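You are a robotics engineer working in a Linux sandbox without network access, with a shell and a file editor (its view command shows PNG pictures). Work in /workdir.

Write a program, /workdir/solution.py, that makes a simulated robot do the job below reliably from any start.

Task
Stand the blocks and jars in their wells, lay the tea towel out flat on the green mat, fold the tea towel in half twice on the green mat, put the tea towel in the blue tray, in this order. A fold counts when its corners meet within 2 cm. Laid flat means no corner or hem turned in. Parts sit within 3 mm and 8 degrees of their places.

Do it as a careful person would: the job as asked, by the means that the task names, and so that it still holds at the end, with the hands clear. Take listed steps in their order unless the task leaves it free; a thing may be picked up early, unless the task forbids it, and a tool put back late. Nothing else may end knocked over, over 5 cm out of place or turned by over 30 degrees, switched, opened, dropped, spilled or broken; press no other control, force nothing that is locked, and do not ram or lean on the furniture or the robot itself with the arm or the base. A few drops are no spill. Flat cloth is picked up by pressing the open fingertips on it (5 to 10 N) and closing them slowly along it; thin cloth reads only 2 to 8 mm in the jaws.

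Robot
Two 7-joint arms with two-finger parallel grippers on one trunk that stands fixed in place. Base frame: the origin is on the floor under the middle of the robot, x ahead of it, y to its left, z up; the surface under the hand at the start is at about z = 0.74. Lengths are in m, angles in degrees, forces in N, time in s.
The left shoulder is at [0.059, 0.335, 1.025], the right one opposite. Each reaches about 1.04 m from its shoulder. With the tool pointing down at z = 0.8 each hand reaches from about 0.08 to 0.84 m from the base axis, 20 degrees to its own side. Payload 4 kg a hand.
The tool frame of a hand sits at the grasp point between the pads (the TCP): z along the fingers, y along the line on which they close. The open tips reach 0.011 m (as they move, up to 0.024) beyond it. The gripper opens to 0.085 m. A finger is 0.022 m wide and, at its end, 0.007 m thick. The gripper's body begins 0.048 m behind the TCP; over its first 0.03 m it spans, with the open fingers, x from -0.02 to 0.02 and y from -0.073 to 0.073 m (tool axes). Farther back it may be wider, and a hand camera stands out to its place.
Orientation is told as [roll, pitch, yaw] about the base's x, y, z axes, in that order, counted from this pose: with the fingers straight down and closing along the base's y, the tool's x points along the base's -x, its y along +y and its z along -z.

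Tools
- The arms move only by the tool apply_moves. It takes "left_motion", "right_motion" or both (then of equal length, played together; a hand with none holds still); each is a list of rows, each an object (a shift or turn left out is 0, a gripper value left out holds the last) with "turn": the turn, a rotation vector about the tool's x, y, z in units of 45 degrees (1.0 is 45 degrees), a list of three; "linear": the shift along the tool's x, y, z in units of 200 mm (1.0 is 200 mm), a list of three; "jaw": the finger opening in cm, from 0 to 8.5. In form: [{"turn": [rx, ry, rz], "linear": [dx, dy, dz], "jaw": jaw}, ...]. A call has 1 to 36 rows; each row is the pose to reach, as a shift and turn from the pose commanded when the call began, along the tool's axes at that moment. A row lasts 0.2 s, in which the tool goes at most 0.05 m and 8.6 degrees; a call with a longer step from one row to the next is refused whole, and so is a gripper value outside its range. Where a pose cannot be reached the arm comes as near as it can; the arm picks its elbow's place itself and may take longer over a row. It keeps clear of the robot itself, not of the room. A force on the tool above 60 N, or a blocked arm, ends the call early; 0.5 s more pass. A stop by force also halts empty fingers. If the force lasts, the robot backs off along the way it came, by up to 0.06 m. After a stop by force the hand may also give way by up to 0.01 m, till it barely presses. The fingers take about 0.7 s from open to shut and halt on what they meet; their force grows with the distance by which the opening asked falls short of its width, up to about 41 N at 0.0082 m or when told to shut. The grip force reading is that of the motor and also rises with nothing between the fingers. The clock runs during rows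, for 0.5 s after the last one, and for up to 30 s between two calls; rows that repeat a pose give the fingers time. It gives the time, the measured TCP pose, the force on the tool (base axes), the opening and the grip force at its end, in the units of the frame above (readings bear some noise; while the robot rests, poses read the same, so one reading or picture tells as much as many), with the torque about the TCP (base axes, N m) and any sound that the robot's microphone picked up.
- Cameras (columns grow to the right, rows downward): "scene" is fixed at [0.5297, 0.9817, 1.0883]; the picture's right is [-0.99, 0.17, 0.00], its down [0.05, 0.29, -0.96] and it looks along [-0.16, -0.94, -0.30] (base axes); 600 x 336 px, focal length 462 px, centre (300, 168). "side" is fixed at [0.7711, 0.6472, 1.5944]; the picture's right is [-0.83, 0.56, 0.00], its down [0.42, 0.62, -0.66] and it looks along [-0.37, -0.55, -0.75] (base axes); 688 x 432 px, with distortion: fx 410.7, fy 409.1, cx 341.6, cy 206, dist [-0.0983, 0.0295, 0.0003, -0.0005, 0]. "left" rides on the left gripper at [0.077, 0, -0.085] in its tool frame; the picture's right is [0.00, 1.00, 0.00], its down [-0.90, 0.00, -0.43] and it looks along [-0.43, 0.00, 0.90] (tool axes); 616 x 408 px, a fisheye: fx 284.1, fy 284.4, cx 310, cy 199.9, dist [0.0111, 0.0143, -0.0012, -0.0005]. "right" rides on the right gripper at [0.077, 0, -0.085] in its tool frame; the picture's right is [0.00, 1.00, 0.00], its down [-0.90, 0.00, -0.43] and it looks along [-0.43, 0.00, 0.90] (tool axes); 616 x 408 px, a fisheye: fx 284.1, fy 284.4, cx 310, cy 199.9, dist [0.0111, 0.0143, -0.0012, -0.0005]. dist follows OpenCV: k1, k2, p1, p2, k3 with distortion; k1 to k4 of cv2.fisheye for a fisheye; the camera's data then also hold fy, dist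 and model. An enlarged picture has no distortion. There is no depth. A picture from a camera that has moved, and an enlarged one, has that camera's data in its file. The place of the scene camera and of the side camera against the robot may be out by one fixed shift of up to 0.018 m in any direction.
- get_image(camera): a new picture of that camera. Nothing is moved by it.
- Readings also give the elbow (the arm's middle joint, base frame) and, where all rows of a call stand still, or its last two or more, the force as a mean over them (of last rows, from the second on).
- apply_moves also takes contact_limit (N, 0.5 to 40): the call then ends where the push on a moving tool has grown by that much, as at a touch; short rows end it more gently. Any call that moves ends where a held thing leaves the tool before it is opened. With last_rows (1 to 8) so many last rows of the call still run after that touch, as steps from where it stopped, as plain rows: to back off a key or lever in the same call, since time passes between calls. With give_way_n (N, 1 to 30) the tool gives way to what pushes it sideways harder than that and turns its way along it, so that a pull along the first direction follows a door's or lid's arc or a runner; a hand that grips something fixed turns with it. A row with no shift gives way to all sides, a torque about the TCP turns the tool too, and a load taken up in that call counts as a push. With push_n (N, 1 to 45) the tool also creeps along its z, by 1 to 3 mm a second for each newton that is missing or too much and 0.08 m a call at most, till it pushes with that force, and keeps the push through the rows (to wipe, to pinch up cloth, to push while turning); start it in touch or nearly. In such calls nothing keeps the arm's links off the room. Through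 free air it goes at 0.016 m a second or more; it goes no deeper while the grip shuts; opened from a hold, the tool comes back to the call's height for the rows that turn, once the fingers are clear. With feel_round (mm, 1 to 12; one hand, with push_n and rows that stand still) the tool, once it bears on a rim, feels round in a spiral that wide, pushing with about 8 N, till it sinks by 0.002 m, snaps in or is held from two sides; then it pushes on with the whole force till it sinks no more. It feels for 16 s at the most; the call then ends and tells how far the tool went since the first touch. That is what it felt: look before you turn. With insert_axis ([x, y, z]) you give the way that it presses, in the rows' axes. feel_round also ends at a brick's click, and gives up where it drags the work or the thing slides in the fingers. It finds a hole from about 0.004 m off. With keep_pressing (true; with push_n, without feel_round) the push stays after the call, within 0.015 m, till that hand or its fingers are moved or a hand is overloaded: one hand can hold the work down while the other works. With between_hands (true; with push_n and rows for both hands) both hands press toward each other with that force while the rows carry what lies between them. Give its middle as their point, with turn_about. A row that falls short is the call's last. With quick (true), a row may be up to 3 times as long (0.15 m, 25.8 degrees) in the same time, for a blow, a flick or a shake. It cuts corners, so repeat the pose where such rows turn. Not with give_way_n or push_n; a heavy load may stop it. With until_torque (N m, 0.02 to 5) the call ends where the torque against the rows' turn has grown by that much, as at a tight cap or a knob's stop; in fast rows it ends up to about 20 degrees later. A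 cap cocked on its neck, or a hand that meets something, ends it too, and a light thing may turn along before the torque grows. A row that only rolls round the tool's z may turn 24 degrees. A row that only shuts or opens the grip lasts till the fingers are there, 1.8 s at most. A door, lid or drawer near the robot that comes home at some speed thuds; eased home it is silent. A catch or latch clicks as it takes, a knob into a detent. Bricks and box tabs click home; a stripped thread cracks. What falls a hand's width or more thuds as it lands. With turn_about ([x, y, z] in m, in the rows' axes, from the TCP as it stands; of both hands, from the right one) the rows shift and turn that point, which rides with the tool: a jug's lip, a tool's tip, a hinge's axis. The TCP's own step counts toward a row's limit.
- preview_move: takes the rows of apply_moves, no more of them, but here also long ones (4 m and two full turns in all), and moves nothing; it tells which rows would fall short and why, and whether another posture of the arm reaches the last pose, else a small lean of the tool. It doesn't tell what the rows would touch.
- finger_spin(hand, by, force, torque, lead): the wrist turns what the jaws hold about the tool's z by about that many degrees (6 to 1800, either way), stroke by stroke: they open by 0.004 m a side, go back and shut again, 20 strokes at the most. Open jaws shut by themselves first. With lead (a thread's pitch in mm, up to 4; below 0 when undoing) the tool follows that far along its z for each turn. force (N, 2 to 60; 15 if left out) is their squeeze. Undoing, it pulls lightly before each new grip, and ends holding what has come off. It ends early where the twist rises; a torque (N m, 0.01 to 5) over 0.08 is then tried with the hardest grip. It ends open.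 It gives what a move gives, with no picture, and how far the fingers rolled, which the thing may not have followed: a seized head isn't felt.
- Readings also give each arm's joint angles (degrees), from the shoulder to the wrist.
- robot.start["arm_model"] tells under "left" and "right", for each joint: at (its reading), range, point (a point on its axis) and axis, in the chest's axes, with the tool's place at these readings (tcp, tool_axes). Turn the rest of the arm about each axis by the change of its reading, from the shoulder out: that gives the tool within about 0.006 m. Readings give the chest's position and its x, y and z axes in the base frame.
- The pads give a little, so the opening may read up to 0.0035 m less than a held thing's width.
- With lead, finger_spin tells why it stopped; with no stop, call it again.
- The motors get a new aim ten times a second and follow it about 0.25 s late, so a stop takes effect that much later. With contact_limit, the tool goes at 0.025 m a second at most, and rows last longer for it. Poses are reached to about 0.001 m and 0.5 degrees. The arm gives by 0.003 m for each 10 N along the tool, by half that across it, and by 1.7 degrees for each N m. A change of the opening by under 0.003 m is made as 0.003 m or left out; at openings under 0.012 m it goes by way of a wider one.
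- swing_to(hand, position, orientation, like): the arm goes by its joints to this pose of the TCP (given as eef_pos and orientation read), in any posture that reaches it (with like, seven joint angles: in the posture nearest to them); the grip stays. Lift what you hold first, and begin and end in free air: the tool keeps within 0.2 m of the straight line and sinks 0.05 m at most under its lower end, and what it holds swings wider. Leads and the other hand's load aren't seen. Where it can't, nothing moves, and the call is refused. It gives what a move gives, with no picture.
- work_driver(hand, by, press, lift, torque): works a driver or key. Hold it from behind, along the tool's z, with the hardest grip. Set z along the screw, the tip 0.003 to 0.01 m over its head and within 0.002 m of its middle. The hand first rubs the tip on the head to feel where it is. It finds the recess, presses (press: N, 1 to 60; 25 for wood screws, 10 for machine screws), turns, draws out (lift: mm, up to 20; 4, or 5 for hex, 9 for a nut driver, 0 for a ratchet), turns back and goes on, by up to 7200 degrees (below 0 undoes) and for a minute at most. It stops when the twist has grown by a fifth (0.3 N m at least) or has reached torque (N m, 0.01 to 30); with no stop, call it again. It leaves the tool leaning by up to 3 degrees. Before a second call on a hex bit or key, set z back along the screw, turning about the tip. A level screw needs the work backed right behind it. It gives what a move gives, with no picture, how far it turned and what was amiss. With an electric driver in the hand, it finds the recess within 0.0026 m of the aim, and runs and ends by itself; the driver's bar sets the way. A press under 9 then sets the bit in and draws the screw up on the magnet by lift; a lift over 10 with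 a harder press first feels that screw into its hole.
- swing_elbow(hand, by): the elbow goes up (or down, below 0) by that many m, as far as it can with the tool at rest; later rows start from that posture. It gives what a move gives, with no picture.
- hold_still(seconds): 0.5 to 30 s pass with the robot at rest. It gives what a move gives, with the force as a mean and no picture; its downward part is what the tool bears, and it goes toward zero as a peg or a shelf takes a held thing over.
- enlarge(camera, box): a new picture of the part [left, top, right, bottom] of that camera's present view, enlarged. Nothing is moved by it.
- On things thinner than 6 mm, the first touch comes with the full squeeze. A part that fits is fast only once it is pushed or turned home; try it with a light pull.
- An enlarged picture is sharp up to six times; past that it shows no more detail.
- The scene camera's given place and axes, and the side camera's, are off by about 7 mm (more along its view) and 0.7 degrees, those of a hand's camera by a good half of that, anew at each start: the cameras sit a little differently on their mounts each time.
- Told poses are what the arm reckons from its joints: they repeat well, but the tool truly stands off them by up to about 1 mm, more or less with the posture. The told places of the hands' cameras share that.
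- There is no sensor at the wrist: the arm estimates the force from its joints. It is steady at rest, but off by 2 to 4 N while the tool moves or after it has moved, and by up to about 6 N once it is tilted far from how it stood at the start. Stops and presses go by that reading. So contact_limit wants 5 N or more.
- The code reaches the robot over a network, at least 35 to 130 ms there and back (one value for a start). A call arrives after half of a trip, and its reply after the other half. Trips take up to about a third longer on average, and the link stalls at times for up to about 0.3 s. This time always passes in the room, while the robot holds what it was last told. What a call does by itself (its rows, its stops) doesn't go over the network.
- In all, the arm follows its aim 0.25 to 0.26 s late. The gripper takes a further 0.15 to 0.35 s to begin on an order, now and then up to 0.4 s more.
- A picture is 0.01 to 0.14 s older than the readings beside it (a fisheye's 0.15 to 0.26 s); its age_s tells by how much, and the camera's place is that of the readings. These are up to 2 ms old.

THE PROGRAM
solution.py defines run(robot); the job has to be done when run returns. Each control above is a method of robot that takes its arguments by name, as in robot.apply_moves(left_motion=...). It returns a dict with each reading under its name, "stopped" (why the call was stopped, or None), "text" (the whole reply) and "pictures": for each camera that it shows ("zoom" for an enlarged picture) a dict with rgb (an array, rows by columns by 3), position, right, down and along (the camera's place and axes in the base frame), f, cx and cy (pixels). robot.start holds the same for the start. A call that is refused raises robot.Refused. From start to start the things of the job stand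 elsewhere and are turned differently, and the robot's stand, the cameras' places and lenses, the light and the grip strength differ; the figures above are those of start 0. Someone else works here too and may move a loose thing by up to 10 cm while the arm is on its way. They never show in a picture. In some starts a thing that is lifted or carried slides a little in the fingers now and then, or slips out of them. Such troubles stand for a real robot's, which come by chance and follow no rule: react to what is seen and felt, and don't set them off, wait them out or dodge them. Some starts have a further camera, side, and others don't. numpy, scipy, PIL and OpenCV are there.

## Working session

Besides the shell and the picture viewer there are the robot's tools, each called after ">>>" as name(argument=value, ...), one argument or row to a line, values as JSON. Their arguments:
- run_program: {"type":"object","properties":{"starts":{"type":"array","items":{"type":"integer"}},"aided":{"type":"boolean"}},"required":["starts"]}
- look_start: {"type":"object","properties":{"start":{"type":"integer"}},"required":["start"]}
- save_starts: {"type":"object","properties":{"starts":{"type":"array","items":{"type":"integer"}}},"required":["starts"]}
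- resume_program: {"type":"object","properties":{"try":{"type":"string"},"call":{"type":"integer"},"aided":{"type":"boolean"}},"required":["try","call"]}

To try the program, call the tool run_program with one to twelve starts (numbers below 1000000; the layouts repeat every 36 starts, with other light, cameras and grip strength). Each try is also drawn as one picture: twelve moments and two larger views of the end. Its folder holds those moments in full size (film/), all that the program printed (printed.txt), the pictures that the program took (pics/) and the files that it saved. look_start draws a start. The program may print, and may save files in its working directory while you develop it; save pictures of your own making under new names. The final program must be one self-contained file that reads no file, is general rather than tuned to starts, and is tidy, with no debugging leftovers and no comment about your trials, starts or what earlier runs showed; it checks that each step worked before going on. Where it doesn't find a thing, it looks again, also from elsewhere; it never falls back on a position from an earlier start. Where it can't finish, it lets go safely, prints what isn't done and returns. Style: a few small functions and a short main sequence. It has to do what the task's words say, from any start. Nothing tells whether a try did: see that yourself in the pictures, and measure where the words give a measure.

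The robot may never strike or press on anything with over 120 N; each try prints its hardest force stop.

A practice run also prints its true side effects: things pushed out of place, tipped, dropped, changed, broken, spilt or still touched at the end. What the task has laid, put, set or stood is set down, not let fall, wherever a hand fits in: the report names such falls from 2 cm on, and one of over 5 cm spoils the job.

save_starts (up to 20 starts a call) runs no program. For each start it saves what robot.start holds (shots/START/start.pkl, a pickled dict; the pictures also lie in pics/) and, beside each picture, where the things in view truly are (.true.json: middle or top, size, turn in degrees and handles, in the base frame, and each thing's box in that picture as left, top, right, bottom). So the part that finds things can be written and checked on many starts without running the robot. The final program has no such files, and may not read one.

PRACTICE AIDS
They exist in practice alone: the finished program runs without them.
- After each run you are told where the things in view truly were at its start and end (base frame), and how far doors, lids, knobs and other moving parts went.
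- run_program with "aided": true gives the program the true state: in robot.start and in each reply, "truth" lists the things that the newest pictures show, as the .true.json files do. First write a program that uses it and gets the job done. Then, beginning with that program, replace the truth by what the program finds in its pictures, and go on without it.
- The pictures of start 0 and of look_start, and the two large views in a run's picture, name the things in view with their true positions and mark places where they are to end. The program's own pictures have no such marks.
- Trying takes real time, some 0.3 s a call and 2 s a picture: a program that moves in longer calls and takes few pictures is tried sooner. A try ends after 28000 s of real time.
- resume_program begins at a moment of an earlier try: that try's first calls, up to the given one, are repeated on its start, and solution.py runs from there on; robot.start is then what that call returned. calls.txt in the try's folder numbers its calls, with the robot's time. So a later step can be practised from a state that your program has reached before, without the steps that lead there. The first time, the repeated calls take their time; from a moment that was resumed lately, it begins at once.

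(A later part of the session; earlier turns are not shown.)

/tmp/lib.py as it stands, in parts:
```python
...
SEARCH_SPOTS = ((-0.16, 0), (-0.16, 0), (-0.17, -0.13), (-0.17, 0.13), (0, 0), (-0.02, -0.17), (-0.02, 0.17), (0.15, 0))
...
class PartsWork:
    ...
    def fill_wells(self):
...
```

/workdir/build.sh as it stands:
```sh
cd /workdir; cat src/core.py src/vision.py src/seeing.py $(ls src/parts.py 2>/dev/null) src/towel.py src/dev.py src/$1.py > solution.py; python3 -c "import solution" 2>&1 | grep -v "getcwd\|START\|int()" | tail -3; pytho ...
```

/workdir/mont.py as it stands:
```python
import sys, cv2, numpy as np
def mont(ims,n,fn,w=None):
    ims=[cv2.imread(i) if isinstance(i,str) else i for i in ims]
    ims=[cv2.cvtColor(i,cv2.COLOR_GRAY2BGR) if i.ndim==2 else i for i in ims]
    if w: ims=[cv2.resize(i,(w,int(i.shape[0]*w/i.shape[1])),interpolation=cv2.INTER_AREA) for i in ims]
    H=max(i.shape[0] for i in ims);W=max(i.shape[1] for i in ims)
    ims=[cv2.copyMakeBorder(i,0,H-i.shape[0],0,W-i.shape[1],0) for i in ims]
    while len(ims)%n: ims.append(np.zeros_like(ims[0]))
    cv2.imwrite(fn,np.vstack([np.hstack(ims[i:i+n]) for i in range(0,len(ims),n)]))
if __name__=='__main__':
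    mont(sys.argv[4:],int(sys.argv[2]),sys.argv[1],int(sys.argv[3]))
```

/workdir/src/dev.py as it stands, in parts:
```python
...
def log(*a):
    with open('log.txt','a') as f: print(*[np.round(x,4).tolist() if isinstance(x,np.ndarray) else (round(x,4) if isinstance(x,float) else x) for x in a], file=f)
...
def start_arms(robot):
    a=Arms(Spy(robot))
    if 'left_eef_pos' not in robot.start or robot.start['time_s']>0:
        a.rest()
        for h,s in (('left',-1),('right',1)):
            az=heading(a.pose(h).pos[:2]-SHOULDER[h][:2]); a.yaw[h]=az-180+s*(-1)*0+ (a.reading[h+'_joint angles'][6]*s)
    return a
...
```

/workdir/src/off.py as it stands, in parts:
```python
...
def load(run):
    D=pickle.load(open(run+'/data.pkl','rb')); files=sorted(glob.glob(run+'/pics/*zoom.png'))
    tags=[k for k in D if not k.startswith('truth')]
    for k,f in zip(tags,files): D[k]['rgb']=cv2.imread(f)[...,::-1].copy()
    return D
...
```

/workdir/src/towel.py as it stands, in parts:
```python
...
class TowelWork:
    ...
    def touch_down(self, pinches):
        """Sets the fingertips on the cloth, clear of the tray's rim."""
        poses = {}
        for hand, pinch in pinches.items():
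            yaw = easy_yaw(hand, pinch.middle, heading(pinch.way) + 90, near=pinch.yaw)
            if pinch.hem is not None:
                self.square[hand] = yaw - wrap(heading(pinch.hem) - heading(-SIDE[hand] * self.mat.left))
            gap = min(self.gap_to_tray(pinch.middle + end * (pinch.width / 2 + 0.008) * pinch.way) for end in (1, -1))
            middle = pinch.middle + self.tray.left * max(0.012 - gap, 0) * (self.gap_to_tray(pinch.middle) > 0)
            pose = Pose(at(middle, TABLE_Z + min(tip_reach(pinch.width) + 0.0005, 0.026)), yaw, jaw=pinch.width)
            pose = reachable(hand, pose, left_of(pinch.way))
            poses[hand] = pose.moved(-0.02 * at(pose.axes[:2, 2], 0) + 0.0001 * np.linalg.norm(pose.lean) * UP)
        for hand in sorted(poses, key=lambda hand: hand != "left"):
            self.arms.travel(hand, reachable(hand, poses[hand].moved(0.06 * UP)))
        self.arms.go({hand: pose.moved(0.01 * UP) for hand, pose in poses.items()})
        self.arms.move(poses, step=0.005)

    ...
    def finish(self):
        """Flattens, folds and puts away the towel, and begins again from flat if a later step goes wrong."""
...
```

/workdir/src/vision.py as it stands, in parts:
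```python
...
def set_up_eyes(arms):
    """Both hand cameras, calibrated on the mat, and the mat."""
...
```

```bash
cd /workdir; sed -i 's/TABLE_Z + min(tip_reach(pinch.width) + 0.0005, 0.026)/TABLE_Z + tip_reach(pinch.width) + 0.0005/' src/towel.py
cat > src/e9.py <<'E'
START=int(os.getcwd().split('start')[-1])
ORDER=[112,115,134,137,140,114,124,130,109,117,139,125]; I=ORDER.index(START) if START in ORDER else START
VAR=dict(steps=12,tries=1,open=I%2,slide=(0.04,0.014)[I//2%2],**[dict(sweep=0,bias=0.004,w2=0.055),dict(sweep=1,bias=0.003,w2=0.055),dict(sweep=1,bias=0.003,w2=0.04)][I%3],
         **[dict(d=0.026,wt=0.085,inn=0.022),dict(d=0.02,wt=0.072,inn=0.018)][I//6%2])
def run(robot):
    arms=start_arms(robot); log(VAR)
    try:
        eyes,mat=set_up_eyes(arms)
        global SEARCH_SPOTS; SEARCH_SPOTS=SEARCH_SPOTS[:2]
        try: PartsWork(arms,eyes['left'],mat).fill_wells()
        except Trouble as e: log('PARTS FAILED',e)
        log('== PARTS'); TowelWork(arms,eyes,mat).finish(); log('== DONE')
    except Exception as e:
        import traceback; log(traceback.format_exc()[-500:])
E
./build.sh e9
```

```text
  File "<string>", line 1, in <module>
    import solution
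  File "/workdir/solution.py", line 1791, in <module>
```

>>> run_program(
  starts=[112,115,134,137,140,114,124,130,109,117,139,125],
  aided=true,
)

```text
start 112: the program ran to its end; ended at 546 s after 241 calls; force stops 0; side effects: none; picture: runs/026_start112/film.png
truly, at the start (base frame, m): round printing block middle [0.394, 0.331, 0.769], turned -90.0 degrees; square printing block middle [0.242, 0.48, 0.769], turned -112.0 degrees; oblong printing block middle [0.373, 0.395, 0.769], turned -82.0 degrees; three-sided printing block middle [0.273, 0.334, 0.769], turned -85.0 degrees; six-sided printing block middle [0.386, 0.456, 0.769], turned -8.0 degrees; ink jar middle [0.348, 0.268, 0.752], turned -177.0 degrees; ink jar middle [0.324, 0.442, 0.77], turned 127.0 degrees; tea towel middle [0.469, 0.083, 0.76], its own corners [[0.474, -0.05, 0.741], [0.528, 0.093, 0.742], [0.4, 0.171, 0.741], [0.475, 0.005, 0.781]], 23% lying open; green mat top [0.403, 0.02, 0.74], turned -90.0 degrees; linen tray top [0.345, -0.342, 0.744], turned -94.0 degrees; printing block holder middle [0.498, 0.395, 0.758], turned -90.0 degrees; printing set board middle [0.413, 0.395, 0.748], turned -90.0 degrees
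truly, at the end (base frame, m): round printing block middle [0.451, 0.447, 0.775], turned -79.0 degrees; square printing block middle [0.451, 0.395, 0.775], turned -180.0 degrees; oblong printing block middle [0.457, 0.343, 0.775], turned -88.0 degrees; three-sided printing block middle [0.503, 0.44, 0.775], turned -90.0 degrees; six-sided printing block middle [0.502, 0.387, 0.775], turned -30.0 degrees; ink jar middle [0.552, 0.244, 0.761], turned 171.0 degrees; ink jar middle [0.55, 0.424, 0.776], turned 129.0 degrees; tea towel middle [0.469, 0.083, 0.76], its own corners [[0.474, -0.05, 0.741], [0.528, 0.093, 0.742], [0.4, 0.171, 0.741], [0.475, 0.005, 0.781]], 23% lying open; green mat top [0.403, 0.02, 0.74], turned -90.0 degrees; linen tray top [0.345, -0.342, 0.744], turned -94.0 degrees; blue tray middle [0.345, -0.342, 0.755], turned -94.0 degrees
Trying again: a part is not where it was seen.

start 115: the program ran to its end; ended at 574 s after 241 calls; force stops 0; side effects: none; picture: runs/026_start115/film.png
truly, at the start (base frame, m): round printing block middle [0.457, 0.418, 0.769], turned -142.0 degrees; square printing block middle [0.378, 0.557, 0.769], turned -70.0 degrees; oblong printing block middle [0.473, 0.495, 0.769], turned -82.0 degrees; three-sided printing block middle [0.396, 0.446, 0.769], turned 175.0 degrees; six-sided printing block middle [0.463, 0.557, 0.769], turned -78.0 degrees; ink jar middle [0.362, 0.375, 0.752], turned 0.0 degrees; ink jar middle [0.391, 0.494, 0.77], turned -126.0 degrees; tea towel middle [0.542, 0.165, 0.76], its own corners [[0.561, 0.021, 0.741], [0.602, 0.188, 0.741], [0.487, 0.256, 0.741], [0.476, 0.145, 0.741]], 26% lying open; green mat top [0.503, 0.12, 0.74], turned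 -90.0 degrees; linen tray top [0.437, -0.308, 0.744], turned -90.0 degrees; printing set board middle [0.513, 0.495, 0.748], turned -90.0 degrees; printing block holder middle [0.598, 0.495, 0.758], turned -90.0 degrees
truly, at the end (base frame, m): round printing block middle [0.553, 0.548, 0.775], turned -123.0 degrees; square printing block middle [0.552, 0.496, 0.775], turned -91.0 degrees; oblong printing block middle [0.558, 0.444, 0.781], turned -89.0 degrees; three-sided printing block middle [0.594, 0.535, 0.775], turned 151.0 degrees; six-sided printing block middle [0.602, 0.488, 0.775], turned -91.0 degrees; ink jar middle [0.653, 0.345, 0.761], turned 87.0 degrees; ink jar middle [0.651, 0.526, 0.776], turned -145.0 degrees; tea towel middle [0.542, 0.165, 0.76], its own corners [[0.561, 0.021, 0.741], [0.602, 0.188, 0.741], [0.487, 0.256, 0.741], [0.476, 0.145, 0.741]], 26% lying open; green mat top [0.503, 0.12, 0.74], turned -90.0 degrees; linen tray top [0.437, -0.308, 0.744], turned -90.0 degrees; blue tray middle [0.437, -0.308, 0.755], turned -90.0 degrees; purple t-shirt middle [0.51, -0.78, 0.762], its own corners (two of the hem, then the upper outer ends) [[0.46, -0.803, 0.743], [0.514, -0.774, 0.742], [0.543, -0.842, 0.741], [0.466, -0.665, 0.741]], the middle of its top edge [0.556, -0.745, 0.742], 22% lying open
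Trying again: a part is not where it was seen.

start 134: the program ran to its end; ended at 968 s after 405 calls; force stops 0; side effects: none; picture: runs/026_start134/film.png
truly, at the start (base frame, m): round printing block middle [0.524, 0.454, 0.769], turned -62.0 degrees; square printing block middle [0.396, 0.605, 0.769], turned -177.0 degrees; oblong printing block middle [0.381, 0.454, 0.767], turned -59.0 degrees; three-sided printing block middle [0.457, 0.456, 0.769], turned -119.0 degrees; six-sided printing block middle [0.513, 0.607, 0.769], turned -78.0 degrees; ink jar middle [0.468, 0.545, 0.77], turned -90.0 degrees; ink jar middle [0.352, 0.519, 0.752], turned 86.0 degrees; tea towel middle [0.62, 0.198, 0.761], its own corners [[0.67, 0.061, 0.741], [0.679, 0.222, 0.741], [0.539, 0.269, 0.741], [0.627, 0.149, 0.796]], 23% lying open; green mat top [0.553, 0.17, 0.74], turned -90.0 degrees; linen tray top [0.484, -0.229, 0.744], turned -86.0 degrees; printing set board middle [0.563, 0.545, 0.748], turned -90.0 degrees; printing block holder middle [0.648, 0.545, 0.758], turned -90.0 degrees; blue tray middle [0.484, -0.229, 0.755], turned -86.0 degrees
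truly, at the end (base frame, m): round printing block middle [0.603, 0.599, 0.775], turned -100.0 degrees; square printing block middle [0.61, 0.539, 0.787], turned 89.0 degrees; oblong printing block middle [0.609, 0.495, 0.775], turned -90.0 degrees; three-sided printing block middle [0.655, 0.592, 0.775], turned -91.0 degrees; six-sided printing block middle [0.653, 0.54, 0.775], turned -91.0 degrees; ink jar middle [0.702, 0.577, 0.776], turned -99.0 degrees; ink jar middle [0.701, 0.513, 0.776], turned -39.0 degrees; tea towel middle [0.62, 0.198, 0.761], its own corners [[0.67, 0.061, 0.741], [0.679, 0.222, 0.741], [0.539, 0.269, 0.741], [0.627, 0.149, 0.796]], 23% lying open; green mat top [0.553, 0.17, 0.74], turned -90.0 degrees; linen tray top [0.484, -0.229, 0.744], turned -86.0 degrees; blue tray middle [0.484, -0.229, 0.755], turned -86.0 degrees; purple t-shirt middle [0.56, -0.73, 0.762], its own corners (two of the hem, then the upper outer ends) [[0.51, -0.753, 0.743], [0.564, -0.724, 0.742], [0.593, -0.792, 0.741], [0.516, -0.615, 0.741]], the middle of its top edge [0.605, -0.695, 0.742], 22% lying open
Trying again: a part is not where it was seen.
Trying again: a part is not where it was seen.
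Trying again: a part is not where it was seen.

start 137: the program ran to its end; ended at 672 s after 276 calls; force stops 0; side effects: none; picture: runs/026_start137/film.png
truly, at the start (base frame, m): round printing block middle [0.518, 0.435, 0.769], turned -90.0 degrees; square printing block middle [0.376, 0.544, 0.765], turned -20.0 degrees; oblong printing block middle [0.513, 0.543, 0.769], turned 30.0 degrees; three-sided printing block middle [0.425, 0.404, 0.769], turned -152.0 degrees; six-sided printing block middle [0.459, 0.547, 0.769], turned 63.0 degrees; ink jar middle [0.43, 0.625, 0.752], turned -1.0 degrees; ink jar middle [0.415, 0.495, 0.77], turned -90.0 degrees; tea towel middle [0.61, 0.122, 0.761], its own corners [[0.632, -0.011, 0.741], [0.678, 0.134, 0.741], [0.537, 0.196, 0.741], [0.602, 0.039, 0.784]], 25% lying open; green mat top [0.553, 0.12, 0.74], turned -90.0 degrees; linen tray top [0.479, -0.332, 0.744], turned -90.0 degrees; printing set board middle [0.563, 0.495, 0.748], turned -90.0 degrees; printing block holder middle [0.648, 0.495, 0.758], turned -90.0 degrees
truly, at the end (base frame, m): round printing block middle [0.603, 0.544, 0.775], turned -79.0 degrees; square printing block middle [0.604, 0.492, 0.775], turned -89.0 degrees; oblong printing block middle [0.608, 0.44, 0.775], turned 90.0 degrees; three-sided printing block middle [0.654, 0.538, 0.775], turned -89.0 degrees; six-sided printing block middle [0.653, 0.484, 0.775], turned 29.0 degrees; ink jar middle [0.702, 0.457, 0.776], turned 26.0 degrees; ink jar middle [0.702, 0.523, 0.776], turned -105.0 degrees; tea towel middle [0.61, 0.122, 0.761], its own corners [[0.632, -0.011, 0.741], [0.678, 0.134, 0.741], [0.537, 0.196, 0.741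], [0.602, 0.039, 0.784]], 25% lying open; green mat top [0.553, 0.12, 0.74], turned -90.0 degrees; linen tray top [0.479, -0.332, 0.744], turned -90.0 degrees; blue tray middle [0.479, -0.332, 0.755], turned -90.0 degrees; purple t-shirt middle [0.56, -0.78, 0.762], its own corners (two of the hem, then the upper outer ends) [[0.509, -0.803, 0.743], [0.564, -0.774, 0.742], [0.592, -0.842, 0.741], [0.516, -0.665, 0.741]], the middle of its top edge [0.605, -0.745, 0.742], 22% lying open
Trying again: the oblong block has moved.
Trying again: the ink jar has moved.

start 140: the program ran to its end; ended at 687 s after 277 calls; force stops 0; side effects: st block1 on the floor; picture: runs/026_start140/film.png
truly, at the start (base frame, m): round printing block middle [0.468, 0.435, 0.769], turned -90.0 degrees; square printing block middle [0.341, 0.568, 0.769], turned 105.0 degrees; oblong printing block middle [0.42, 0.576, 0.769], turned -180.0 degrees; three-sided printing block middle [0.405, 0.429, 0.769], turned -29.0 degrees; six-sided printing block middle [0.463, 0.557, 0.769], turned -78.0 degrees; ink jar middle [0.45, 0.495, 0.77], turned 154.0 degrees; ink jar middle [0.316, 0.496, 0.752], turned 93.0 degrees; tea towel middle [0.513, 0.132, 0.759], its own corners [[0.535, -0.007, 0.741], [0.578, 0.121, 0.741], [0.445, 0.214, 0.741], [0.431, 0.088, 0.743]], 27% lying open; green mat top [0.503, 0.12, 0.74], turned -90.0 degrees; linen tray top [0.439, -0.227, 0.744], turned -87.0 degrees; printing set board middle [0.513, 0.495, 0.748], turned -90.0 degrees; printing block holder middle [0.598, 0.495, 0.758], turned -90.0 degrees; blue tray middle [0.439, -0.227, 0.755], turned -87.0 degrees
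truly, at the end (base frame, m): round printing block middle [0.552, 0.546, 0.775], turned -81.0 degrees; square printing block middle [0.127, 0.502, 0.015], turned -72.0 degrees; oblong printing block middle [0.558, 0.442, 0.775], turned 91.0 degrees; three-sided printing block middle [0.594, 0.545, 0.775], turned 31.0 degrees; six-sided printing block middle [0.602, 0.486, 0.775], turned -90.0 degrees; ink jar middle [0.649, 0.525, 0.776], turned 150.0 degrees; ink jar middle [0.652, 0.344, 0.761], turned -55.0 degrees; tea towel middle [0.513, 0.132, 0.759], its own corners [[0.535, -0.007, 0.741], [0.578, 0.121, 0.741], [0.445, 0.214, 0.741], [0.431, 0.088, 0.743]], 27% lying open; green mat top [0.503, 0.12, 0.74], turned -90.0 degrees; linen tray top [0.439, -0.227, 0.744], turned -87.0 degrees; blue tray middle [0.439, -0.227, 0.755], turned -87.0 degrees; purple t-shirt middle [0.51, -0.78, 0.762], its own corners (two of the hem, then the upper outer ends) [[0.459, -0.803, 0.743], [0.514, -0.774, 0.742], [0.542, -0.842, 0.741], [0.466, -0.665, 0.741]], the middle of its top edge [0.555, -0.745, 0.742], 22% lying open
Trying again: a part is not where it was seen.
Trying again: a part is not where it was seen.
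Trying again: a part is not where it was seen.
Trying again: a part is not where it was seen.
Trying again: a part is not where it was seen.

start 114: the program ran to its end; ended at 647 s after 263 calls; force stops 0; side effects: st block1 on the floor; picture: runs/026_start114/film.png
truly, at the start (base frame, m): round printing block middle [0.468, 0.435, 0.769], turned -90.0 degrees; square printing block middle [0.341, 0.483, 0.769], turned 20.0 degrees; oblong printing block middle [0.473, 0.495, 0.769], turned -82.0 degrees; three-sided printing block middle [0.434, 0.366, 0.749], turned -140.0 degrees; six-sided printing block middle [0.485, 0.551, 0.769], turned -111.0 degrees; ink jar middle [0.418, 0.495, 0.77], turned -90.0 degrees; ink jar middle [0.391, 0.446, 0.77], turned -95.0 degrees; tea towel middle [0.496, 0.223, 0.758], its own corners [[0.542, 0.087, 0.741], [0.544, 0.256, 0.741], [0.411, 0.294, 0.741], [0.456, 0.174, 0.743]], 24% lying open; green mat top [0.503, 0.12, 0.74], turned -90.0 degrees; linen tray top [0.436, -0.342, 0.744], turned -90.0 degrees; printing set board middle [0.513, 0.495, 0.748], turned -90.0 degrees; printing block holder middle [0.598, 0.495, 0.758], turned -90.0 degrees
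truly, at the end (base frame, m): round printing block middle [0.55, 0.549, 0.775], turned -70.0 degrees; square printing block middle [-0.453, 0.24, 0.013], turned 7.0 degrees; oblong printing block middle [0.556, 0.445, 0.775], turned -90.0 degrees; three-sided printing block middle [0.592, 0.546, 0.775], turned 30.0 degrees; six-sided printing block middle [0.6, 0.489, 0.775], turned -150.0 degrees; ink jar middle [0.648, 0.527, 0.776], turned -94.0 degrees; ink jar middle [0.648, 0.462, 0.776], turned -97.0 degrees; tea towel middle [0.494, 0.224, 0.757], its own corners [[0.543, 0.087, 0.741], [0.544, 0.257, 0.741], [0.411, 0.291, 0.741], [0.456, 0.174, 0.742]], 25% lying open; green mat top [0.503, 0.12, 0.74], turned -90.0 degrees; linen tray top [0.436, -0.342, 0.744], turned -90.0 degrees; blue tray middle [0.436, -0.342, 0.755], turned -90.0 degrees; purple t-shirt middle [0.51, -0.78, 0.762], its own corners (two of the hem, then the upper outer ends) [[0.46, -0.803, 0.743], [0.514, -0.774, 0.742], [0.543, -0.842, 0.741], [0.466, -0.665, 0.741]], the middle of its top edge [0.556, -0.745, 0.742], 22% lying open
Trying again: a part is not where it was seen.
Trying again: a part is not where it was seen.
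Trying again: a part is not where it was seen.
Trying again: a part is not where it was seen.

start 124: the program ran to its end; ended at 642 s after 269 calls; force stops 0; side effects: none; picture: runs/026_start124/film.png
truly, at the start (base frame, m): round printing block middle [0.475, 0.491, 0.769], turned -81.0 degrees; square printing block middle [0.403, 0.628, 0.769], turned -108.0 degrees; oblong printing block middle [0.348, 0.457, 0.769], turned -177.0 degrees; three-sided printing block middle [0.422, 0.413, 0.757], turned 19.0 degrees; six-sided printing block middle [0.463, 0.654, 0.764], turned 179.0 degrees; ink jar middle [0.418, 0.545, 0.77], turned -90.0 degrees; ink jar middle [0.374, 0.554, 0.77], turned -52.0 degrees; tea towel middle [0.507, 0.167, 0.76], its own corners [[0.562, 0.039, 0.741], [0.575, 0.169, 0.742], [0.415, 0.23, 0.741], [0.438, 0.102, 0.743]], 27% lying open; green mat top [0.503, 0.17, 0.74], turned -90.0 degrees; linen tray top [0.438, -0.279, 0.744], turned -94.0 degrees; printing set board middle [0.513, 0.545, 0.748], turned -90.0 degrees; printing block holder middle [0.598, 0.545, 0.758], turned -90.0 degrees; blue tray middle [0.438, -0.279, 0.755], turned -94.0 degrees
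truly, at the end (base frame, m): round printing block middle [0.551, 0.599, 0.775], turned -81.0 degrees; square printing block middle [0.551, 0.547, 0.775], turned -91.0 degrees; oblong printing block middle [0.558, 0.49, 0.787], turned 103.0 degrees; three-sided printing block middle [0.593, 0.588, 0.775], turned 150.0 degrees; six-sided printing block middle [0.601, 0.539, 0.775], turned 149.0 degrees; ink jar middle [0.649, 0.513, 0.776], turned -117.0 degrees; ink jar middle [0.649, 0.577, 0.776], turned -51.0 degrees; tea towel middle [0.507, 0.167, 0.76], its own corners [[0.562, 0.039, 0.741], [0.575, 0.169, 0.742], [0.415, 0.23, 0.741], [0.438, 0.102, 0.743]], 27% lying open; green mat top [0.503, 0.17, 0.74], turned -90.0 degrees; linen tray top [0.438, -0.279, 0.744], turned -94.0 degrees; blue tray middle [0.438, -0.279, 0.755], turned -94.0 degrees; purple t-shirt middle [0.51, -0.73, 0.762], its own corners (two of the hem, then the upper outer ends) [[0.46, -0.753, 0.743], [0.514, -0.724, 0.742], [0.543, -0.792, 0.741], [0.466, -0.615, 0.741]], the middle of its top edge [0.555, -0.695, 0.742], 22% lying open
Trying again: a part is not where it was seen.

start 130: the program ran to its end; ended at 603 s after 251 calls; force stops 0; side effects: none; picture: runs/026_start130/film.png
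truly, at the start (base frame, m): round printing block middle [0.568, 0.335, 0.769], turned -90.0 degrees; square printing block middle [0.516, 0.38, 0.769], turned -60.0 degrees; oblong printing block middle [0.573, 0.395, 0.769], turned -82.0 degrees; three-sided printing block middle [0.449, 0.316, 0.769], turned 36.0 degrees; six-sided printing block middle [0.584, 0.504, 0.765], turned -136.0 degrees; ink jar middle [0.572, 0.436, 0.77], turned 118.0 degrees; ink jar middle [0.465, 0.395, 0.77], turned -90.0 degrees; tea towel middle [0.67, 0.123, 0.76], its own corners [[0.652, -0.009, 0.741], [0.728, 0.104, 0.742], [0.623, 0.228, 0.741], [0.599, 0.097, 0.741]], 24% lying open; green mat top [0.603, 0.02, 0.74], turned -90.0 degrees; linen tray top [0.535, -0.434, 0.744], turned -86.0 degrees; printing set board middle [0.613, 0.395, 0.748], turned -90.0 degrees; printing block holder middle [0.698, 0.395, 0.758], turned -90.0 degrees
truly, at the end (base frame, m): round printing block middle [0.651, 0.447, 0.775], turned -79.0 degrees; square printing block middle [0.651, 0.394, 0.775], turned -90.0 degrees; oblong printing block middle [0.657, 0.342, 0.775], turned -91.0 degrees; three-sided printing block middle [0.694, 0.444, 0.775], turned 30.0 degrees; six-sided printing block middle [0.701, 0.387, 0.775], turned -152.0 degrees; ink jar middle [0.749, 0.424, 0.776], turned 115.0 degrees; ink jar middle [0.749, 0.36, 0.776], turned -94.0 degrees; tea towel middle [0.67, 0.123, 0.76], its own corners [[0.652, -0.009, 0.741], [0.728, 0.104, 0.742], [0.623, 0.228, 0.741], [0.599, 0.097, 0.741]], 24% lying open; green mat top [0.603, 0.02, 0.74], turned -90.0 degrees; linen tray top [0.535, -0.434, 0.744], turned -86.0 degrees; blue tray middle [0.535, -0.434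, 0.755], turned -86.0 degrees
Trying again: a part is not where it was seen.
Trying again: a part is not where it was seen.

start 109: the program ran to its end; ended at 559 s after 233 calls; force stops 0; side effects: none; picture: runs/026_start109/film.png
truly, at the start (base frame, m): round printing block middle [0.368, 0.435, 0.769], turned -90.0 degrees; square printing block middle [0.223, 0.579, 0.764], turned 111.0 degrees; oblong printing block middle [0.315, 0.454, 0.769], turned -106.0 degrees; three-sided printing block middle [0.251, 0.422, 0.769], turned 173.0 degrees; six-sided printing block middle [0.335, 0.606, 0.764], turned -56.0 degrees; ink jar middle [0.349, 0.543, 0.77], turned -133.0 degrees; ink jar middle [0.272, 0.51, 0.77], turned 5.0 degrees; tea towel middle [0.428, 0.127, 0.759], its own corners [[0.486, -0.002, 0.741], [0.491, 0.15, 0.742], [0.338, 0.189, 0.741], [0.368, 0.06, 0.745]], 25% lying open; green mat top [0.403, 0.12, 0.74], turned -90.0 degrees; linen tray top [0.331, -0.222, 0.744], turned -93.0 degrees; printing set board middle [0.413, 0.495, 0.748], turned -90.0 degrees; blue tray middle [0.331, -0.222, 0.755], turned -93.0 degrees
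truly, at the end (base frame, m): round printing block middle [0.449, 0.546, 0.775], turned -78.0 degrees; square printing block middle [0.223, 0.579, 0.764], turned 110.0 degrees; oblong printing block middle [0.454, 0.433, 0.783], turned -88.0 degrees; three-sided printing block middle [0.492, 0.534, 0.775], turned 150.0 degrees; six-sided printing block middle [0.5, 0.487, 0.775], turned -90.0 degrees; ink jar middle [0.548, 0.526, 0.776], turned -160.0 degrees; ink jar middle [0.548, 0.459, 0.776], turned -25.0 degrees; tea towel middle [0.428, 0.127, 0.759], its own corners [[0.486, -0.002, 0.741], [0.491, 0.15, 0.742], [0.338, 0.189, 0.741], [0.368, 0.06, 0.745]], 25% lying open; green mat top [0.403, 0.12, 0.74], turned -90.0 degrees; linen tray top [0.331, -0.222, 0.744], turned -93.0 degrees; blue tray middle [0.331, -0.222, 0.755], turned -93.0 degrees; purple t-shirt middle [0.41, -0.78, 0.762], its own corners (two of the hem, then the upper outer ends) [[0.36, -0.803, 0.743], [0.414, -0.774, 0.742], [0.443, -0.842, 0.741], [0.366, -0.665, 0.741]], the middle of its top edge [0.456, -0.745, 0.742], 22% lying open
Trying again: a part is not where it was seen.
Trying again: a part is not where it was seen.
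Trying again: a part is not where it was seen.
Trying again: a part is not where it was seen.

start 117: the program ran to its end; ended at 529 s after 221 calls; force stops 0; side effects: none; picture: runs/026_start117/film.png
truly, at the start (base frame, m): round printing block middle [0.367, 0.415, 0.769], turned -134.0 degrees; square printing block middle [0.257, 0.543, 0.769], turned 34.0 degrees; oblong printing block middle [0.373, 0.495, 0.769], turned -82.0 degrees; three-sided printing block middle [0.246, 0.429, 0.769], turned -151.0 degrees; six-sided printing block middle [0.368, 0.584, 0.769], turned -163.0 degrees; ink jar middle [0.318, 0.495, 0.77], turned -90.0 degrees; ink jar middle [0.309, 0.589, 0.77], turned -3.0 degrees; tea towel middle [0.448, 0.142, 0.758], its own corners [[0.452, -0.008, 0.741], [0.509, 0.159, 0.741], [0.403, 0.249, 0.741], [0.387, 0.127, 0.743]], 27% lying open; green mat top [0.403, 0.12, 0.74], turned -90.0 degrees; linen tray top [0.344, -0.227, 0.744], turned -91.0 degrees; printing block holder middle [0.498, 0.495, 0.758], turned -90.0 degrees; printing set board middle [0.413, 0.495, 0.748], turned -90.0 degrees; blue tray middle [0.344, -0.227, 0.755], turned -91.0 degrees
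truly, at the end (base frame, m): round printing block middle [0.449, 0.55, 0.775], turned -113.0 degrees; square printing block middle [0.45, 0.498, 0.775], turned -1.0 degrees; oblong printing block middle [0.457, 0.446, 0.775], turned -89.0 degrees; three-sided printing block middle [0.492, 0.538, 0.775], turned 151.0 degrees; six-sided printing block middle [0.5, 0.491, 0.775], turned 152.0 degrees; ink jar middle [0.547, 0.53, 0.776], turned -105.0 degrees; ink jar middle [0.548, 0.465, 0.776], turned -50.0 degrees; tea towel middle [0.448, 0.142, 0.758], its own corners [[0.452, -0.008, 0.741], [0.509, 0.159, 0.741], [0.403, 0.249, 0.741], [0.387, 0.127, 0.743]], 27% lying open; green mat top [0.403, 0.12, 0.74], turned -90.0 degrees; linen tray top [0.344, -0.227, 0.744], turned -91.0 degrees; blue tray middle [0.344, -0.227, 0.755], turned -91.0 degrees; purple t-shirt middle [0.41, -0.78, 0.762], its own corners (two of the hem, then the upper outer ends) [[0.36, -0.803, 0.743], [0.414, -0.774, 0.742], [0.443, -0.842, 0.741], [0.366, -0.665, 0.741]], the middle of its top edge [0.456, -0.745, 0.742], 22% lying open

start 139: the program ran to its end; ended at 606 s after 254 calls; force stops 0; side effects: none; picture: runs/026_start139/film.png
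truly, at the start (base frame, m): round printing block middle [0.479, 0.285, 0.764], turned -117.0 degrees; square printing block middle [0.408, 0.48, 0.769], turned 104.0 degrees; oblong printing block middle [0.34, 0.289, 0.766], turned 0.0 degrees; three-sided printing block middle [0.359, 0.418, 0.769], turned 88.0 degrees; six-sided printing block middle [0.462, 0.35, 0.769], turned -180.0 degrees; ink jar middle [0.497, 0.488, 0.77], turned -93.0 degrees; ink jar middle [0.484, 0.445, 0.77], turned -108.0 degrees; tea towel middle [0.475, 0.081, 0.759], its own corners [[0.497, -0.048, 0.741], [0.532, 0.113, 0.741], [0.402, 0.175, 0.741], [0.437, 0.01, 0.742]], 26% lying open; green mat top [0.503, 0.02, 0.74], turned -90.0 degrees; linen tray top [0.433, -0.408, 0.744], turned -87.0 degrees; printing block holder middle [0.598, 0.395, 0.758], turned -90.0 degrees; printing set board middle [0.513, 0.395, 0.748], turned -90.0 degrees; blue tray middle [0.433, -0.408, 0.755], turned -87.0 degrees
truly, at the end (base frame, m): round printing block middle [0.55, 0.448, 0.775], turned -101.0 degrees; square printing block middle [0.549, 0.395, 0.775], turned 91.0 degrees; oblong printing block middle [0.555, 0.343, 0.775], turned 90.0 degrees; three-sided printing block middle [0.593, 0.446, 0.775], turned 30.0 degrees; six-sided printing block middle [0.6, 0.388, 0.775], turned 30.0 degrees; ink jar middle [0.648, 0.361, 0.776], turned -123.0 degrees; ink jar middle [0.647, 0.426, 0.776], turned -103.0 degrees; tea towel middle [0.475, 0.081, 0.759], its own corners [[0.497, -0.048, 0.741], [0.532, 0.113, 0.741], [0.402, 0.175, 0.741], [0.437, 0.01, 0.742]], 26% lying open; green mat top [0.503, 0.02, 0.74], turned -90.0 degrees; linen tray top [0.433, -0.408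, 0.744], turned -87.0 degrees; blue tray middle [0.433, -0.408, 0.755], turned -87.0 degrees
Trying again: a part is not where it was seen.
Trying again: the arm did not arrive (stopped in row 8 (left hand): the held thing left the tool; the commanded pose is now the measured one).

start 125: the program ran to its end; ended at 527 s after 223 calls; force stops 0; side effects: none; picture: runs/026_start125/film.png
truly, at the start (base frame, m): round printing block middle [0.368, 0.435, 0.769], turned -90.0 degrees; square printing block middle [0.281, 0.608, 0.764], turned -23.0 degrees; oblong printing block middle [0.373, 0.495, 0.769], turned -82.0 degrees; three-sided printing block middle [0.282, 0.442, 0.769], turned -40.0 degrees; six-sided printing block middle [0.309, 0.545, 0.769], turned 17.0 degrees; ink jar middle [0.318, 0.495, 0.77], turned -90.0 degrees; ink jar middle [0.265, 0.495, 0.77], turned -90.0 degrees; tea towel middle [0.387, 0.173, 0.761], its own corners [[0.442, 0.039, 0.741], [0.441, 0.197, 0.741], [0.3, 0.243, 0.741], [0.38, 0.101, 0.799]], 22% lying open; green mat top [0.403, 0.12, 0.74], turned -90.0 degrees; linen tray top [0.354, -0.228, 0.744], turned -90.0 degrees; printing set board middle [0.413, 0.495, 0.748], turned -90.0 degrees; printing block holder middle [0.498, 0.495, 0.758], turned -90.0 degrees; blue tray middle [0.354, -0.228, 0.755], turned -90.0 degrees
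truly, at the end (base frame, m): round printing block middle [0.45, 0.548, 0.775], turned -77.0 degrees; square printing block middle [0.45, 0.495, 0.775], turned -91.0 degrees; oblong printing block middle [0.456, 0.444, 0.775], turned -91.0 degrees; three-sided printing block middle [0.501, 0.541, 0.775], turned -90.0 degrees; six-sided printing block middle [0.501, 0.487, 0.775], turned -30.0 degrees; ink jar middle [0.549, 0.46, 0.776], turned -98.0 degrees; ink jar middle [0.548, 0.526, 0.776], turned -101.0 degrees; tea towel middle [0.387, 0.173, 0.761], its own corners [[0.442, 0.039, 0.741], [0.441, 0.197, 0.741], [0.3, 0.243, 0.741], [0.38, 0.101, 0.799]], 22% lying open; green mat top [0.403, 0.12, 0.74], turned -90.0 degrees; linen tray top [0.354, -0.228, 0.744], turned -90.0 degrees; blue tray middle [0.354, -0.228, 0.755], turned -90.0 degrees; purple t-shirt middle [0.41, -0.78, 0.762], its own corners (two of the hem, then the upper outer ends) [[0.36, -0.803, 0.743], [0.414, -0.774, 0.742], [0.443, -0.842, 0.741], [0.366, -0.665, 0.741]], the middle of its top edge [0.456, -0.745, 0.742], 22% lying open
```

```bash
cd /workdir; grep -v "^#" runs/026_start117/log.txt | tail -12 | cut -c1-200; for s in 114 140; do echo "--- $s"; grep -v "^#" runs/026_start$s/log.txt | grep -A9 "^loose.*squar" | cut -c1-190; done
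```

```text
TRAY [0.3405, -0.2256] -1.3479 0.2146 0.2781
tion.py", line 1365, in look
    dbg_towel(self, towel)
    ~~~~~~~~~^^^^^^^^^^^^^
  File "solution.py", line 1754, in dbg_towel
    n=w.arms.robot.n; cv2.imwrite('t%03d.jpg'%n,draw_towel(t))
                                                ~~~~~~~~~~^^^
  File "solution.py", line 1751, in draw_towel
    for a,b in t.long_hems()[:1]: cv2.line(im,px(a.place),px(b.place),(255,255,0),1)
               ^^^^^^^^^^^
AttributeError: 'Towel' object has no attribute 'long_hems'. Did you mean: 'long_hem'?

--- 114
--- 140
```

```bash
cd /workdir; sed -i 's/    for a,b in t.long_hems()\[:1\]: cv2/    for a,b in filter(None,[t.long_hem(t.tips)]): cv2/' src/dev.py; for s in 114 140; do echo "--- $s"; grep "^survey\|^loose\|^none\|TROUBLE\|PLAN\|^WELL" runs/026_start$s/log.txt | cut -c1-130; grep "sound\|force" runs/026_start$s/log.txt | cut -c1-250; done
```

```text
--- 114
survey 44 three tilt 89 sc 0.58 | three tilt 90 d [1.3, 1.0, 1.4] yaw -1.6
survey 44 ink j tilt 1 sc 0.56 | ink j tilt 0 d [0.4, 0.8, 1.4] yaw 2.1
survey 44 round tilt 2 sc 0.54 | round tilt 0 d [1.0, 1.0, 0.4] yaw 9.3
survey 44 ink j tilt 1 sc 0.53 | ink j tilt 0 d [0.4, 0.8, 1.3] yaw -14.7
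survey 44 oblon tilt 1 sc 0.51 | oblon tilt 0 d [0.7, 1.1, 0.7] yaw 0.6
survey 44 squar tilt 3 sc 0.44 | squar tilt 0 d [1.1, 0.5, 1.1] yaw 0.3
survey 44 six-s tilt 5 sc 0.43 | six-s tilt 0 d [0.0, 0.7, 2.3] yaw 1.2
loose 50 six-s tilt 0 sc 0.55 | six-s tilt 0 d [0.5, 0.7, 0.2] yaw 0.2
PLAN six-sided block 30 (-145, [0.0, 0.0]) (-184, [0.0, 0.0])
loose 72 oblon tilt 2 sc 0.50 | oblon tilt 0 d [0.2, 0.5, 1.0] yaw 0.0
PLAN oblong block 30 (-157, [-0.0, -0.0]) (-165, [0.0, -0.0])
loose 94 round tilt 0 sc 0.55 | round tilt 0 d [0.8, 0.8, 0.7] yaw -11.4
PLAN round block 30 (-163, [-0.0, 0.0]) (-152, [0.0, -0.0])
loose 117 ink j tilt 1 sc 0.56 | ink j tilt 0 d [1.0, 0.2, 0.5] yaw -11.0
PLAN ink jar 30 (-165, [-0.0, 0.0]) (-159, [0.0, -0.0])
loose 140 ink j tilt 1 sc 0.54 | ink j tilt 0 d [0.8, 0.2, 0.4] yaw -4.9
PLAN ink jar 30 (-165, [-0.0, 0.0]) (-158, [0.0, -0.0])
none 163 nothing
TROUBLE a part is not where it was seen
loose 172 three tilt 89 sc 0.53 | three tilt 90 d [0.9, -0.0, -0.7] yaw -0.4
PLAN three-sided block 65 (-231, [-28.0, 34.0]) (-180, [45.0, -0.0])
loose 196 three tilt 0 sc 0.57 | three tilt 0 d [0.7, 0.3, 1.2] yaw 0.6
PLAN three-sided block 30 (-201, [0.0, 0.0]) (-141, [0.0, -0.0])
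survey 220 squar tilt 81 sc 0.27 | oblon tilt 0 d [-13.3, 48.6, -19.0] yaw -4.0
none 229 nothing
TROUBLE a part is not where it was seen
survey 237 squar tilt 82 sc 0.24 | oblon tilt 0 d [-19.2, 50.5, -8.3] yaw -4.7
none 243 nothing
TROUBLE a part is not where it was seen
survey 251 squar tilt 82 sc 0.26 | oblon tilt 0 d [-19.0, 49.3, -9.3] yaw -11.4
none 257 nothing
TROUBLE a part is not where it was seen
# 61 mv 3s 172.2 l [0.6004 0.4878 0.8004] [0.2 -0.6 175.6] F[-0.6 0.2 1.3] w0.0156 g30 e[0.36 0.45 1.3] stopped in row 13 (left hand): the force on the tool changed by as muc 
# 83 mv 4s 217.7 l [0.5622 0.4445 0.8008] [0.1 -6.5 -165.6] F[-1.1 -1.1 2.0] w0.0156 g30 e[0.36 0.41 1.31] stopped in row 13 (left hand): the force on the tool changed by as muc 
# 105 mv 2s 262.6 l [0.5507 0.5477 0.811] [0.4 -0.3 -152.8] F[-1.0 0.9 2.4] w0.0156 g30 e[0.33 0.45 1.32] stopped in row 6 (left hand): the force on the tool changed by as much 
# 128 mv 3s 326.8 l [0.6531 0.5271 0.8128] [0.3 -1.7 -168.6] F[-2.2 -0.1 2.6] w0.0240 g30 e[0.39 0.44 1.26] stopped in row 9 (left hand): the force on the tool changed by as much 
# 151 mv 3s 379.7 l [0.6516 0.4627 0.8127] [0.5 -1.3 -166.1] F[-0.7 -1.5 3.1] w0.0236 g30 e[0.39 0.41 1.27] stopped in row 9 (left hand): the force on the tool changed by as much 
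# 183 mv 2s 452.5 l [0.6347 0.3459 0.7813] [0.1 49.3 179.8] F[-3.0 1.1 2.3] w0.0156 g30 e[0.38 0.37 1.3] stopped in row 8 (left hand): the force on the tool changed by as much 
--- 140
survey 44 ink j tilt 0 sc 0.59 | ink j tilt 0 d [0.1, 0.2, 1.3] yaw -5.1
survey 44 round tilt 4 sc 0.57 | round tilt 0 d [0.2, -0.1, -0.2] yaw 8.3
survey 44 three tilt 1 sc 0.48 | three tilt 0 d [-0.4, 0.5, 0.7] yaw 1.8
survey 44 six-s tilt 3 sc 0.46 | six-s tilt 0 d [-0.5, 0.2, 0.7] yaw -0.6
survey 44 oblon tilt 2 sc 0.45 | oblon tilt 0 d [-0.3, 0.2, 0.6] yaw -0.1
survey 44 squar tilt 2 sc 0.42 | squar tilt 0 d [0.1, 0.1, -0.4] yaw 0.0
survey 44 ink j tilt 175 sc 0.28 | ink j tilt 90 d [11.6, 1.0, 8.5] yaw 0.6
loose 50 round tilt 0 sc 0.53 | round tilt 0 d [0.1, 0.5, -0.2] yaw 8.5
PLAN round block 30 (-160, [0.0, 0.0]) (-148, [0.0, -0.0])
loose 72 six-s tilt 0 sc 0.51 | six-s tilt 0 d [0.0, 0.4, -0.5] yaw 0.2
PLAN six-sided block 30 (-150, [-0.0, -0.0]) (-162, [0.0, -0.0])
loose 95 ink j tilt 0 sc 0.54 | ink j tilt 0 d [0.3, -0.0, -0.1] yaw -4.3
PLAN ink jar 30 (-166, [0.0, 0.0]) (-163, [0.0, -0.0])
loose 118 oblon tilt 1 sc 0.55 | oblon tilt 0 d [-0.0, 0.7, 0.0] yaw 0.5
PLAN oblong block 30 (-90, [-0.0, -0.0]) (-181, [0.0, -0.0])
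loose 147 three tilt 1 sc 0.52 | three tilt 0 d [0.2, 0.3, 0.3] yaw 0.3
PLAN three-sided block 30 (-202, [0.0, -0.0]) (-144, [0.0, -0.0])
loose 175 ink j tilt 91 sc 0.49 | ink j tilt 90 d [1.0, 0.3, -0.7] yaw 3.8
PLAN ink jar 110 (-176, [1.0, 0.0]) (-90, [0.0, 1.0])
loose 199 ink j tilt 94 sc 0.54 | ink j tilt 90 d [0.3, 0.8, -1.3] yaw 1.0
PLAN ink jar 65 (-271, [1.0, 39.0]) (-189, [54.0, -9.0])
none 223 nothing
TROUBLE a part is not where it was seen
none 229 nothing
TROUBLE a part is not where it was seen
survey 237 squar tilt 80 sc 0.30 | round tilt 0 d [-13.6, -48.5, -9.0] yaw 11.9
none 243 nothing
TROUBLE a part is not where it was seen
survey 251 squar tilt 84 sc 0.27 | oblon tilt 0 d [-19.0, 49.7, -12.4] yaw -3.5
none 257 squar tilt 96 sc 0.23 | oblon tilt 0 d [-18.5, 47.2, -14.4] yaw 7.2
TROUBLE a part is not where it was seen
survey 265 squar tilt 80 sc 0.24 | oblon tilt 0 d [-16.2, 47.4, -17.7] yaw -3.6
none 271 nothing
TROUBLE a part is not where it was seen
# 61 mv 4s 167.5 l [0.5505 0.5468 0.7997] [0.1 0.3 -149.6] F[-0.6 0.1 1.2] w0.0157 g36 e[0.34 0.45 1.32] stopped in row 13 (left hand): the force on the tool changed by as muc 
# 83 mv 2s 211.8 l [0.6033 0.4891 0.8122] [0.6 -3.6 -165.7] F[0.0 0.0 0.9] w0.0157 g36 e[0.37 0.43 1.29] stopped in row 7 (left hand): the force on the tool changed by as much 
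# 106 mv 3s 266.0 l [0.6504 0.5237 0.811] [0.1 -0.9 -168.5] F[0.5 -0.7 -0.3] w0.0235 g36 e[0.39 0.44 1.26] stopped in row 9 (left hand): the force on the tool changed by as much 
# 129 mv 2s 332.7 l [0.5594 0.4418 0.8116] [-0.1 -0.2 -176.4] F[-1.2 0.2 0.6] w0.0157 g36 e[0.32 0.46 1.33] stopped in row 6 (left hand): the force on the tool changed by as much 
# 135 mv 2s 355.7 l [0.5666 0.4415 0.8097] [-0.3 -11.1 -177.4] F[0.4 0.1 0.5] w0.0157 g35 e[0.36 0.45 1.29] stopped in row 6 (left hand): the force on the tool changed by as much 
# 158 mv 5s 414.9 l [0.5975 0.5399 0.7998] [-0.3 -0.2 -142.5] F[-0.4 -0.4 2.4] w0.0157 g36 e[0.38 0.41 1.29] stopped in row 13 (left hand): the force on the tool changed by as muc 
# 210 mv 3s 518.4 l [0.6363 0.3467 0.7822] [-1.3 50.2 168.2] F[-2.1 -1.7 2.6] w0.0235 g36 e[0.37 0.43 1.29] stopped in row 9 (left hand): the force on the tool changed by as much 
```

```bash
cd /workdir; cat > /tmp/tr.py <<'E'
import pickle,glob,sys
for s in sys.argv[2:]:
    last={}
    print('---',s)
    for f in sorted(glob.glob(f'/workdir/runs/{s}/p*.pkl')):
        d=pickle.load(open(f,'rb')); t=[(x['centre'],x['tilt']) for x in d['truth'] if sys.argv[1] in x['name']]
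        if t!=last: print(f.split('/')[-1],t)
        last=t
E
python3 /tmp/tr.py square 026_start114 026_start140 026_start134 026_start109; python3 mont.py v/m.png 4 500 runs/026_start114/film/*.png | tail -1; ls runs/026_start114/film
```

```text
--- 026_start114
p044_survey.pkl [([0.341, 0.483, 0.769], 0)]
p117_loose.pkl [([-0.453, 0.24, 0.013], 108)]
--- 026_start140
p044_survey.pkl [([0.341, 0.568, 0.769], 0)]
p118_loose.pkl [([0.127, 0.502, 0.015], 90)]
--- 026_start134
p044_survey.pkl [([0.396, 0.605, 0.769], 0)]
p254_held.pkl [([0.6, 0.547, 0.805], 1)]
p268_wells.pkl [([0.605, 0.549, 0.787], 0)]
p290_held.pkl [([0.601, 0.546, 0.804], 1)]
p296_held.pkl [([0.602, 0.541, 0.806], 8)]
p310_none.pkl [([0.61, 0.538, 0.787], 0)]
p376_loose.pkl [([0.61, 0.539, 0.787], 0)]
--- 026_start109
p044_survey.pkl [([0.223, 0.579, 0.764], 35)]
p140_loose.pkl [([0.223, 0.579, 0.764], 34)]
00_0s.png
01_29s.png
02_65s.png
03_87s.png
04_133s.png
05_176s.png
06_214s.png
07_280s.png
08_355s.png
09_441s.png
10_546s.png
11_647s.png
```

```bash
cd /workdir; ls runs/026_start114/pics | head -20 | tr '\n' ' '; ls runs/026_start114/pics | wc -l; python3 mont.py v/m.png 4 480 runs/026_start114/film/0[3-6]*.png runs/026_start140/film/0[3-6]*.png; sed -n 44,66p runs/026_start114/calls.txt; grep "^# " runs/026_start114/log.txt | sed -n 45,62p | sed 's/ e\[[^]]*\]//g' | cut -c1-130
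```

```text
000_left.json 000_left.png 000_right.json 000_right.png 000_scene.json 000_scene.png 000_side.json 000_side.png 005_zoom.json 005_zoom.png 007_zoom.json 007_zoom.png 010_zoom.json 010_zoom.png 013_zoom.json 013_zoom.png 017_zoom.json 017_zoom.png 021_zoom.json 021_zoom.png 168
44 111.2 s enlarge
45 133.1 s swing_to
46 133.2 s enlarge
47 138.6 s swing_to
48 138.7 s enlarge
49 144.0 s swing_to
50 144.1 s enlarge
51 156.9 s swing_to
52 158.5 s apply_moves
53 158.6 s enlarge
54 159.5 s apply_moves
55 161.3 s apply_moves
56 162.7 s apply_moves
57 166.0 s apply_moves
58 166.1 s enlarge
59 167.5 s apply_moves
60 168.7 s apply_moves
61 172.2 s apply_moves
62 173.0 s apply_moves
63 174.4 s apply_moves
64 175.6 s apply_moves
65 176.6 s apply_moves
66 182.2 s swing_to
# 45 swing_to 11s 133.1 l [0.4851 0.5627 0.9107] [-0.1 0.0 -90.1] F[0.2 -0.4 1.2] w0.0852 g0  
# 46 enlarge 1s    
# 47 swing_to 3s 138.6 l [0.4948 0.5521 0.9111] [-0.1 0.0 -179.9] F[0.4 1.8 0.6] w0.0852 g0  
# 48 enlarge 1s    
# 49 swing_to 3s 144.0 l [0.485 0.5414 0.9109] [-0.2 0.0 90.1] F[0.2 0.1 1.4] w0.0852 g0  
# 50 enlarge 1s    
# 51 swing_to 8s 156.9 l [0.4855 0.5518 0.9003] [0.2 0.0 -145.4] F[0.5 -1.0 1.1] w0.0852 g0  
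# 52 mv 2s 158.5 l [0.4849 0.552 0.8284] [-0.4 -0.2 -144.9] F[-0.7 0.6 1.3] w0.0320 g0  
# 53 enlarge 1s    
# 54 mv 1s 159.5 l [0.4859 0.5515 0.8193] [0.2 0.3 -145.4] F[-1.3 -0.8 1.3] w0.0320 g0  
# 55 mv 2s 161.3 l [0.4854 0.5517 0.7938] [0.1 -0.3 -145.8] F[-0.6 0.9 1.3] w0.0320 g0  
# 56 mv 2s 162.7 l [0.4856 0.5517 0.7942] [0.2 -0.2 -145.8] F[-0.6 0.4 1.8] w0.0156 g30  
# 57 mv 4s 166.0 l [0.6006 0.4878 0.8292] [-0.1 -0.3 175.5] F[0.8 -0.1 1.7] w0.0156 g30  
# 58 enlarge 2s    
# 59 mv 1s 167.5 l [0.6008 0.4883 0.8235] [0.4 0.1 175.6] F[0.2 -0.7 -0.3] w0.0156 g30  
# 60 mv 1s 168.7 l [0.601 0.4872 0.8144] [-0.1 -0.3 175.6] F[0.2 1.2 1.5] w0.0156 g30  
# 61 mv 3s 172.2 l [0.6004 0.4878 0.8004] [0.2 -0.6 175.6] F[-0.6 0.2 1.3] w0.0156 g30 stopped in row 13 (left hand): the force on
# 62 mv 1s 173.0 l [0.6007 0.4876 0.8012] [0.2 -0.6 175.6] F[0.1 0.3 0.7] w0.0156 g30  
```

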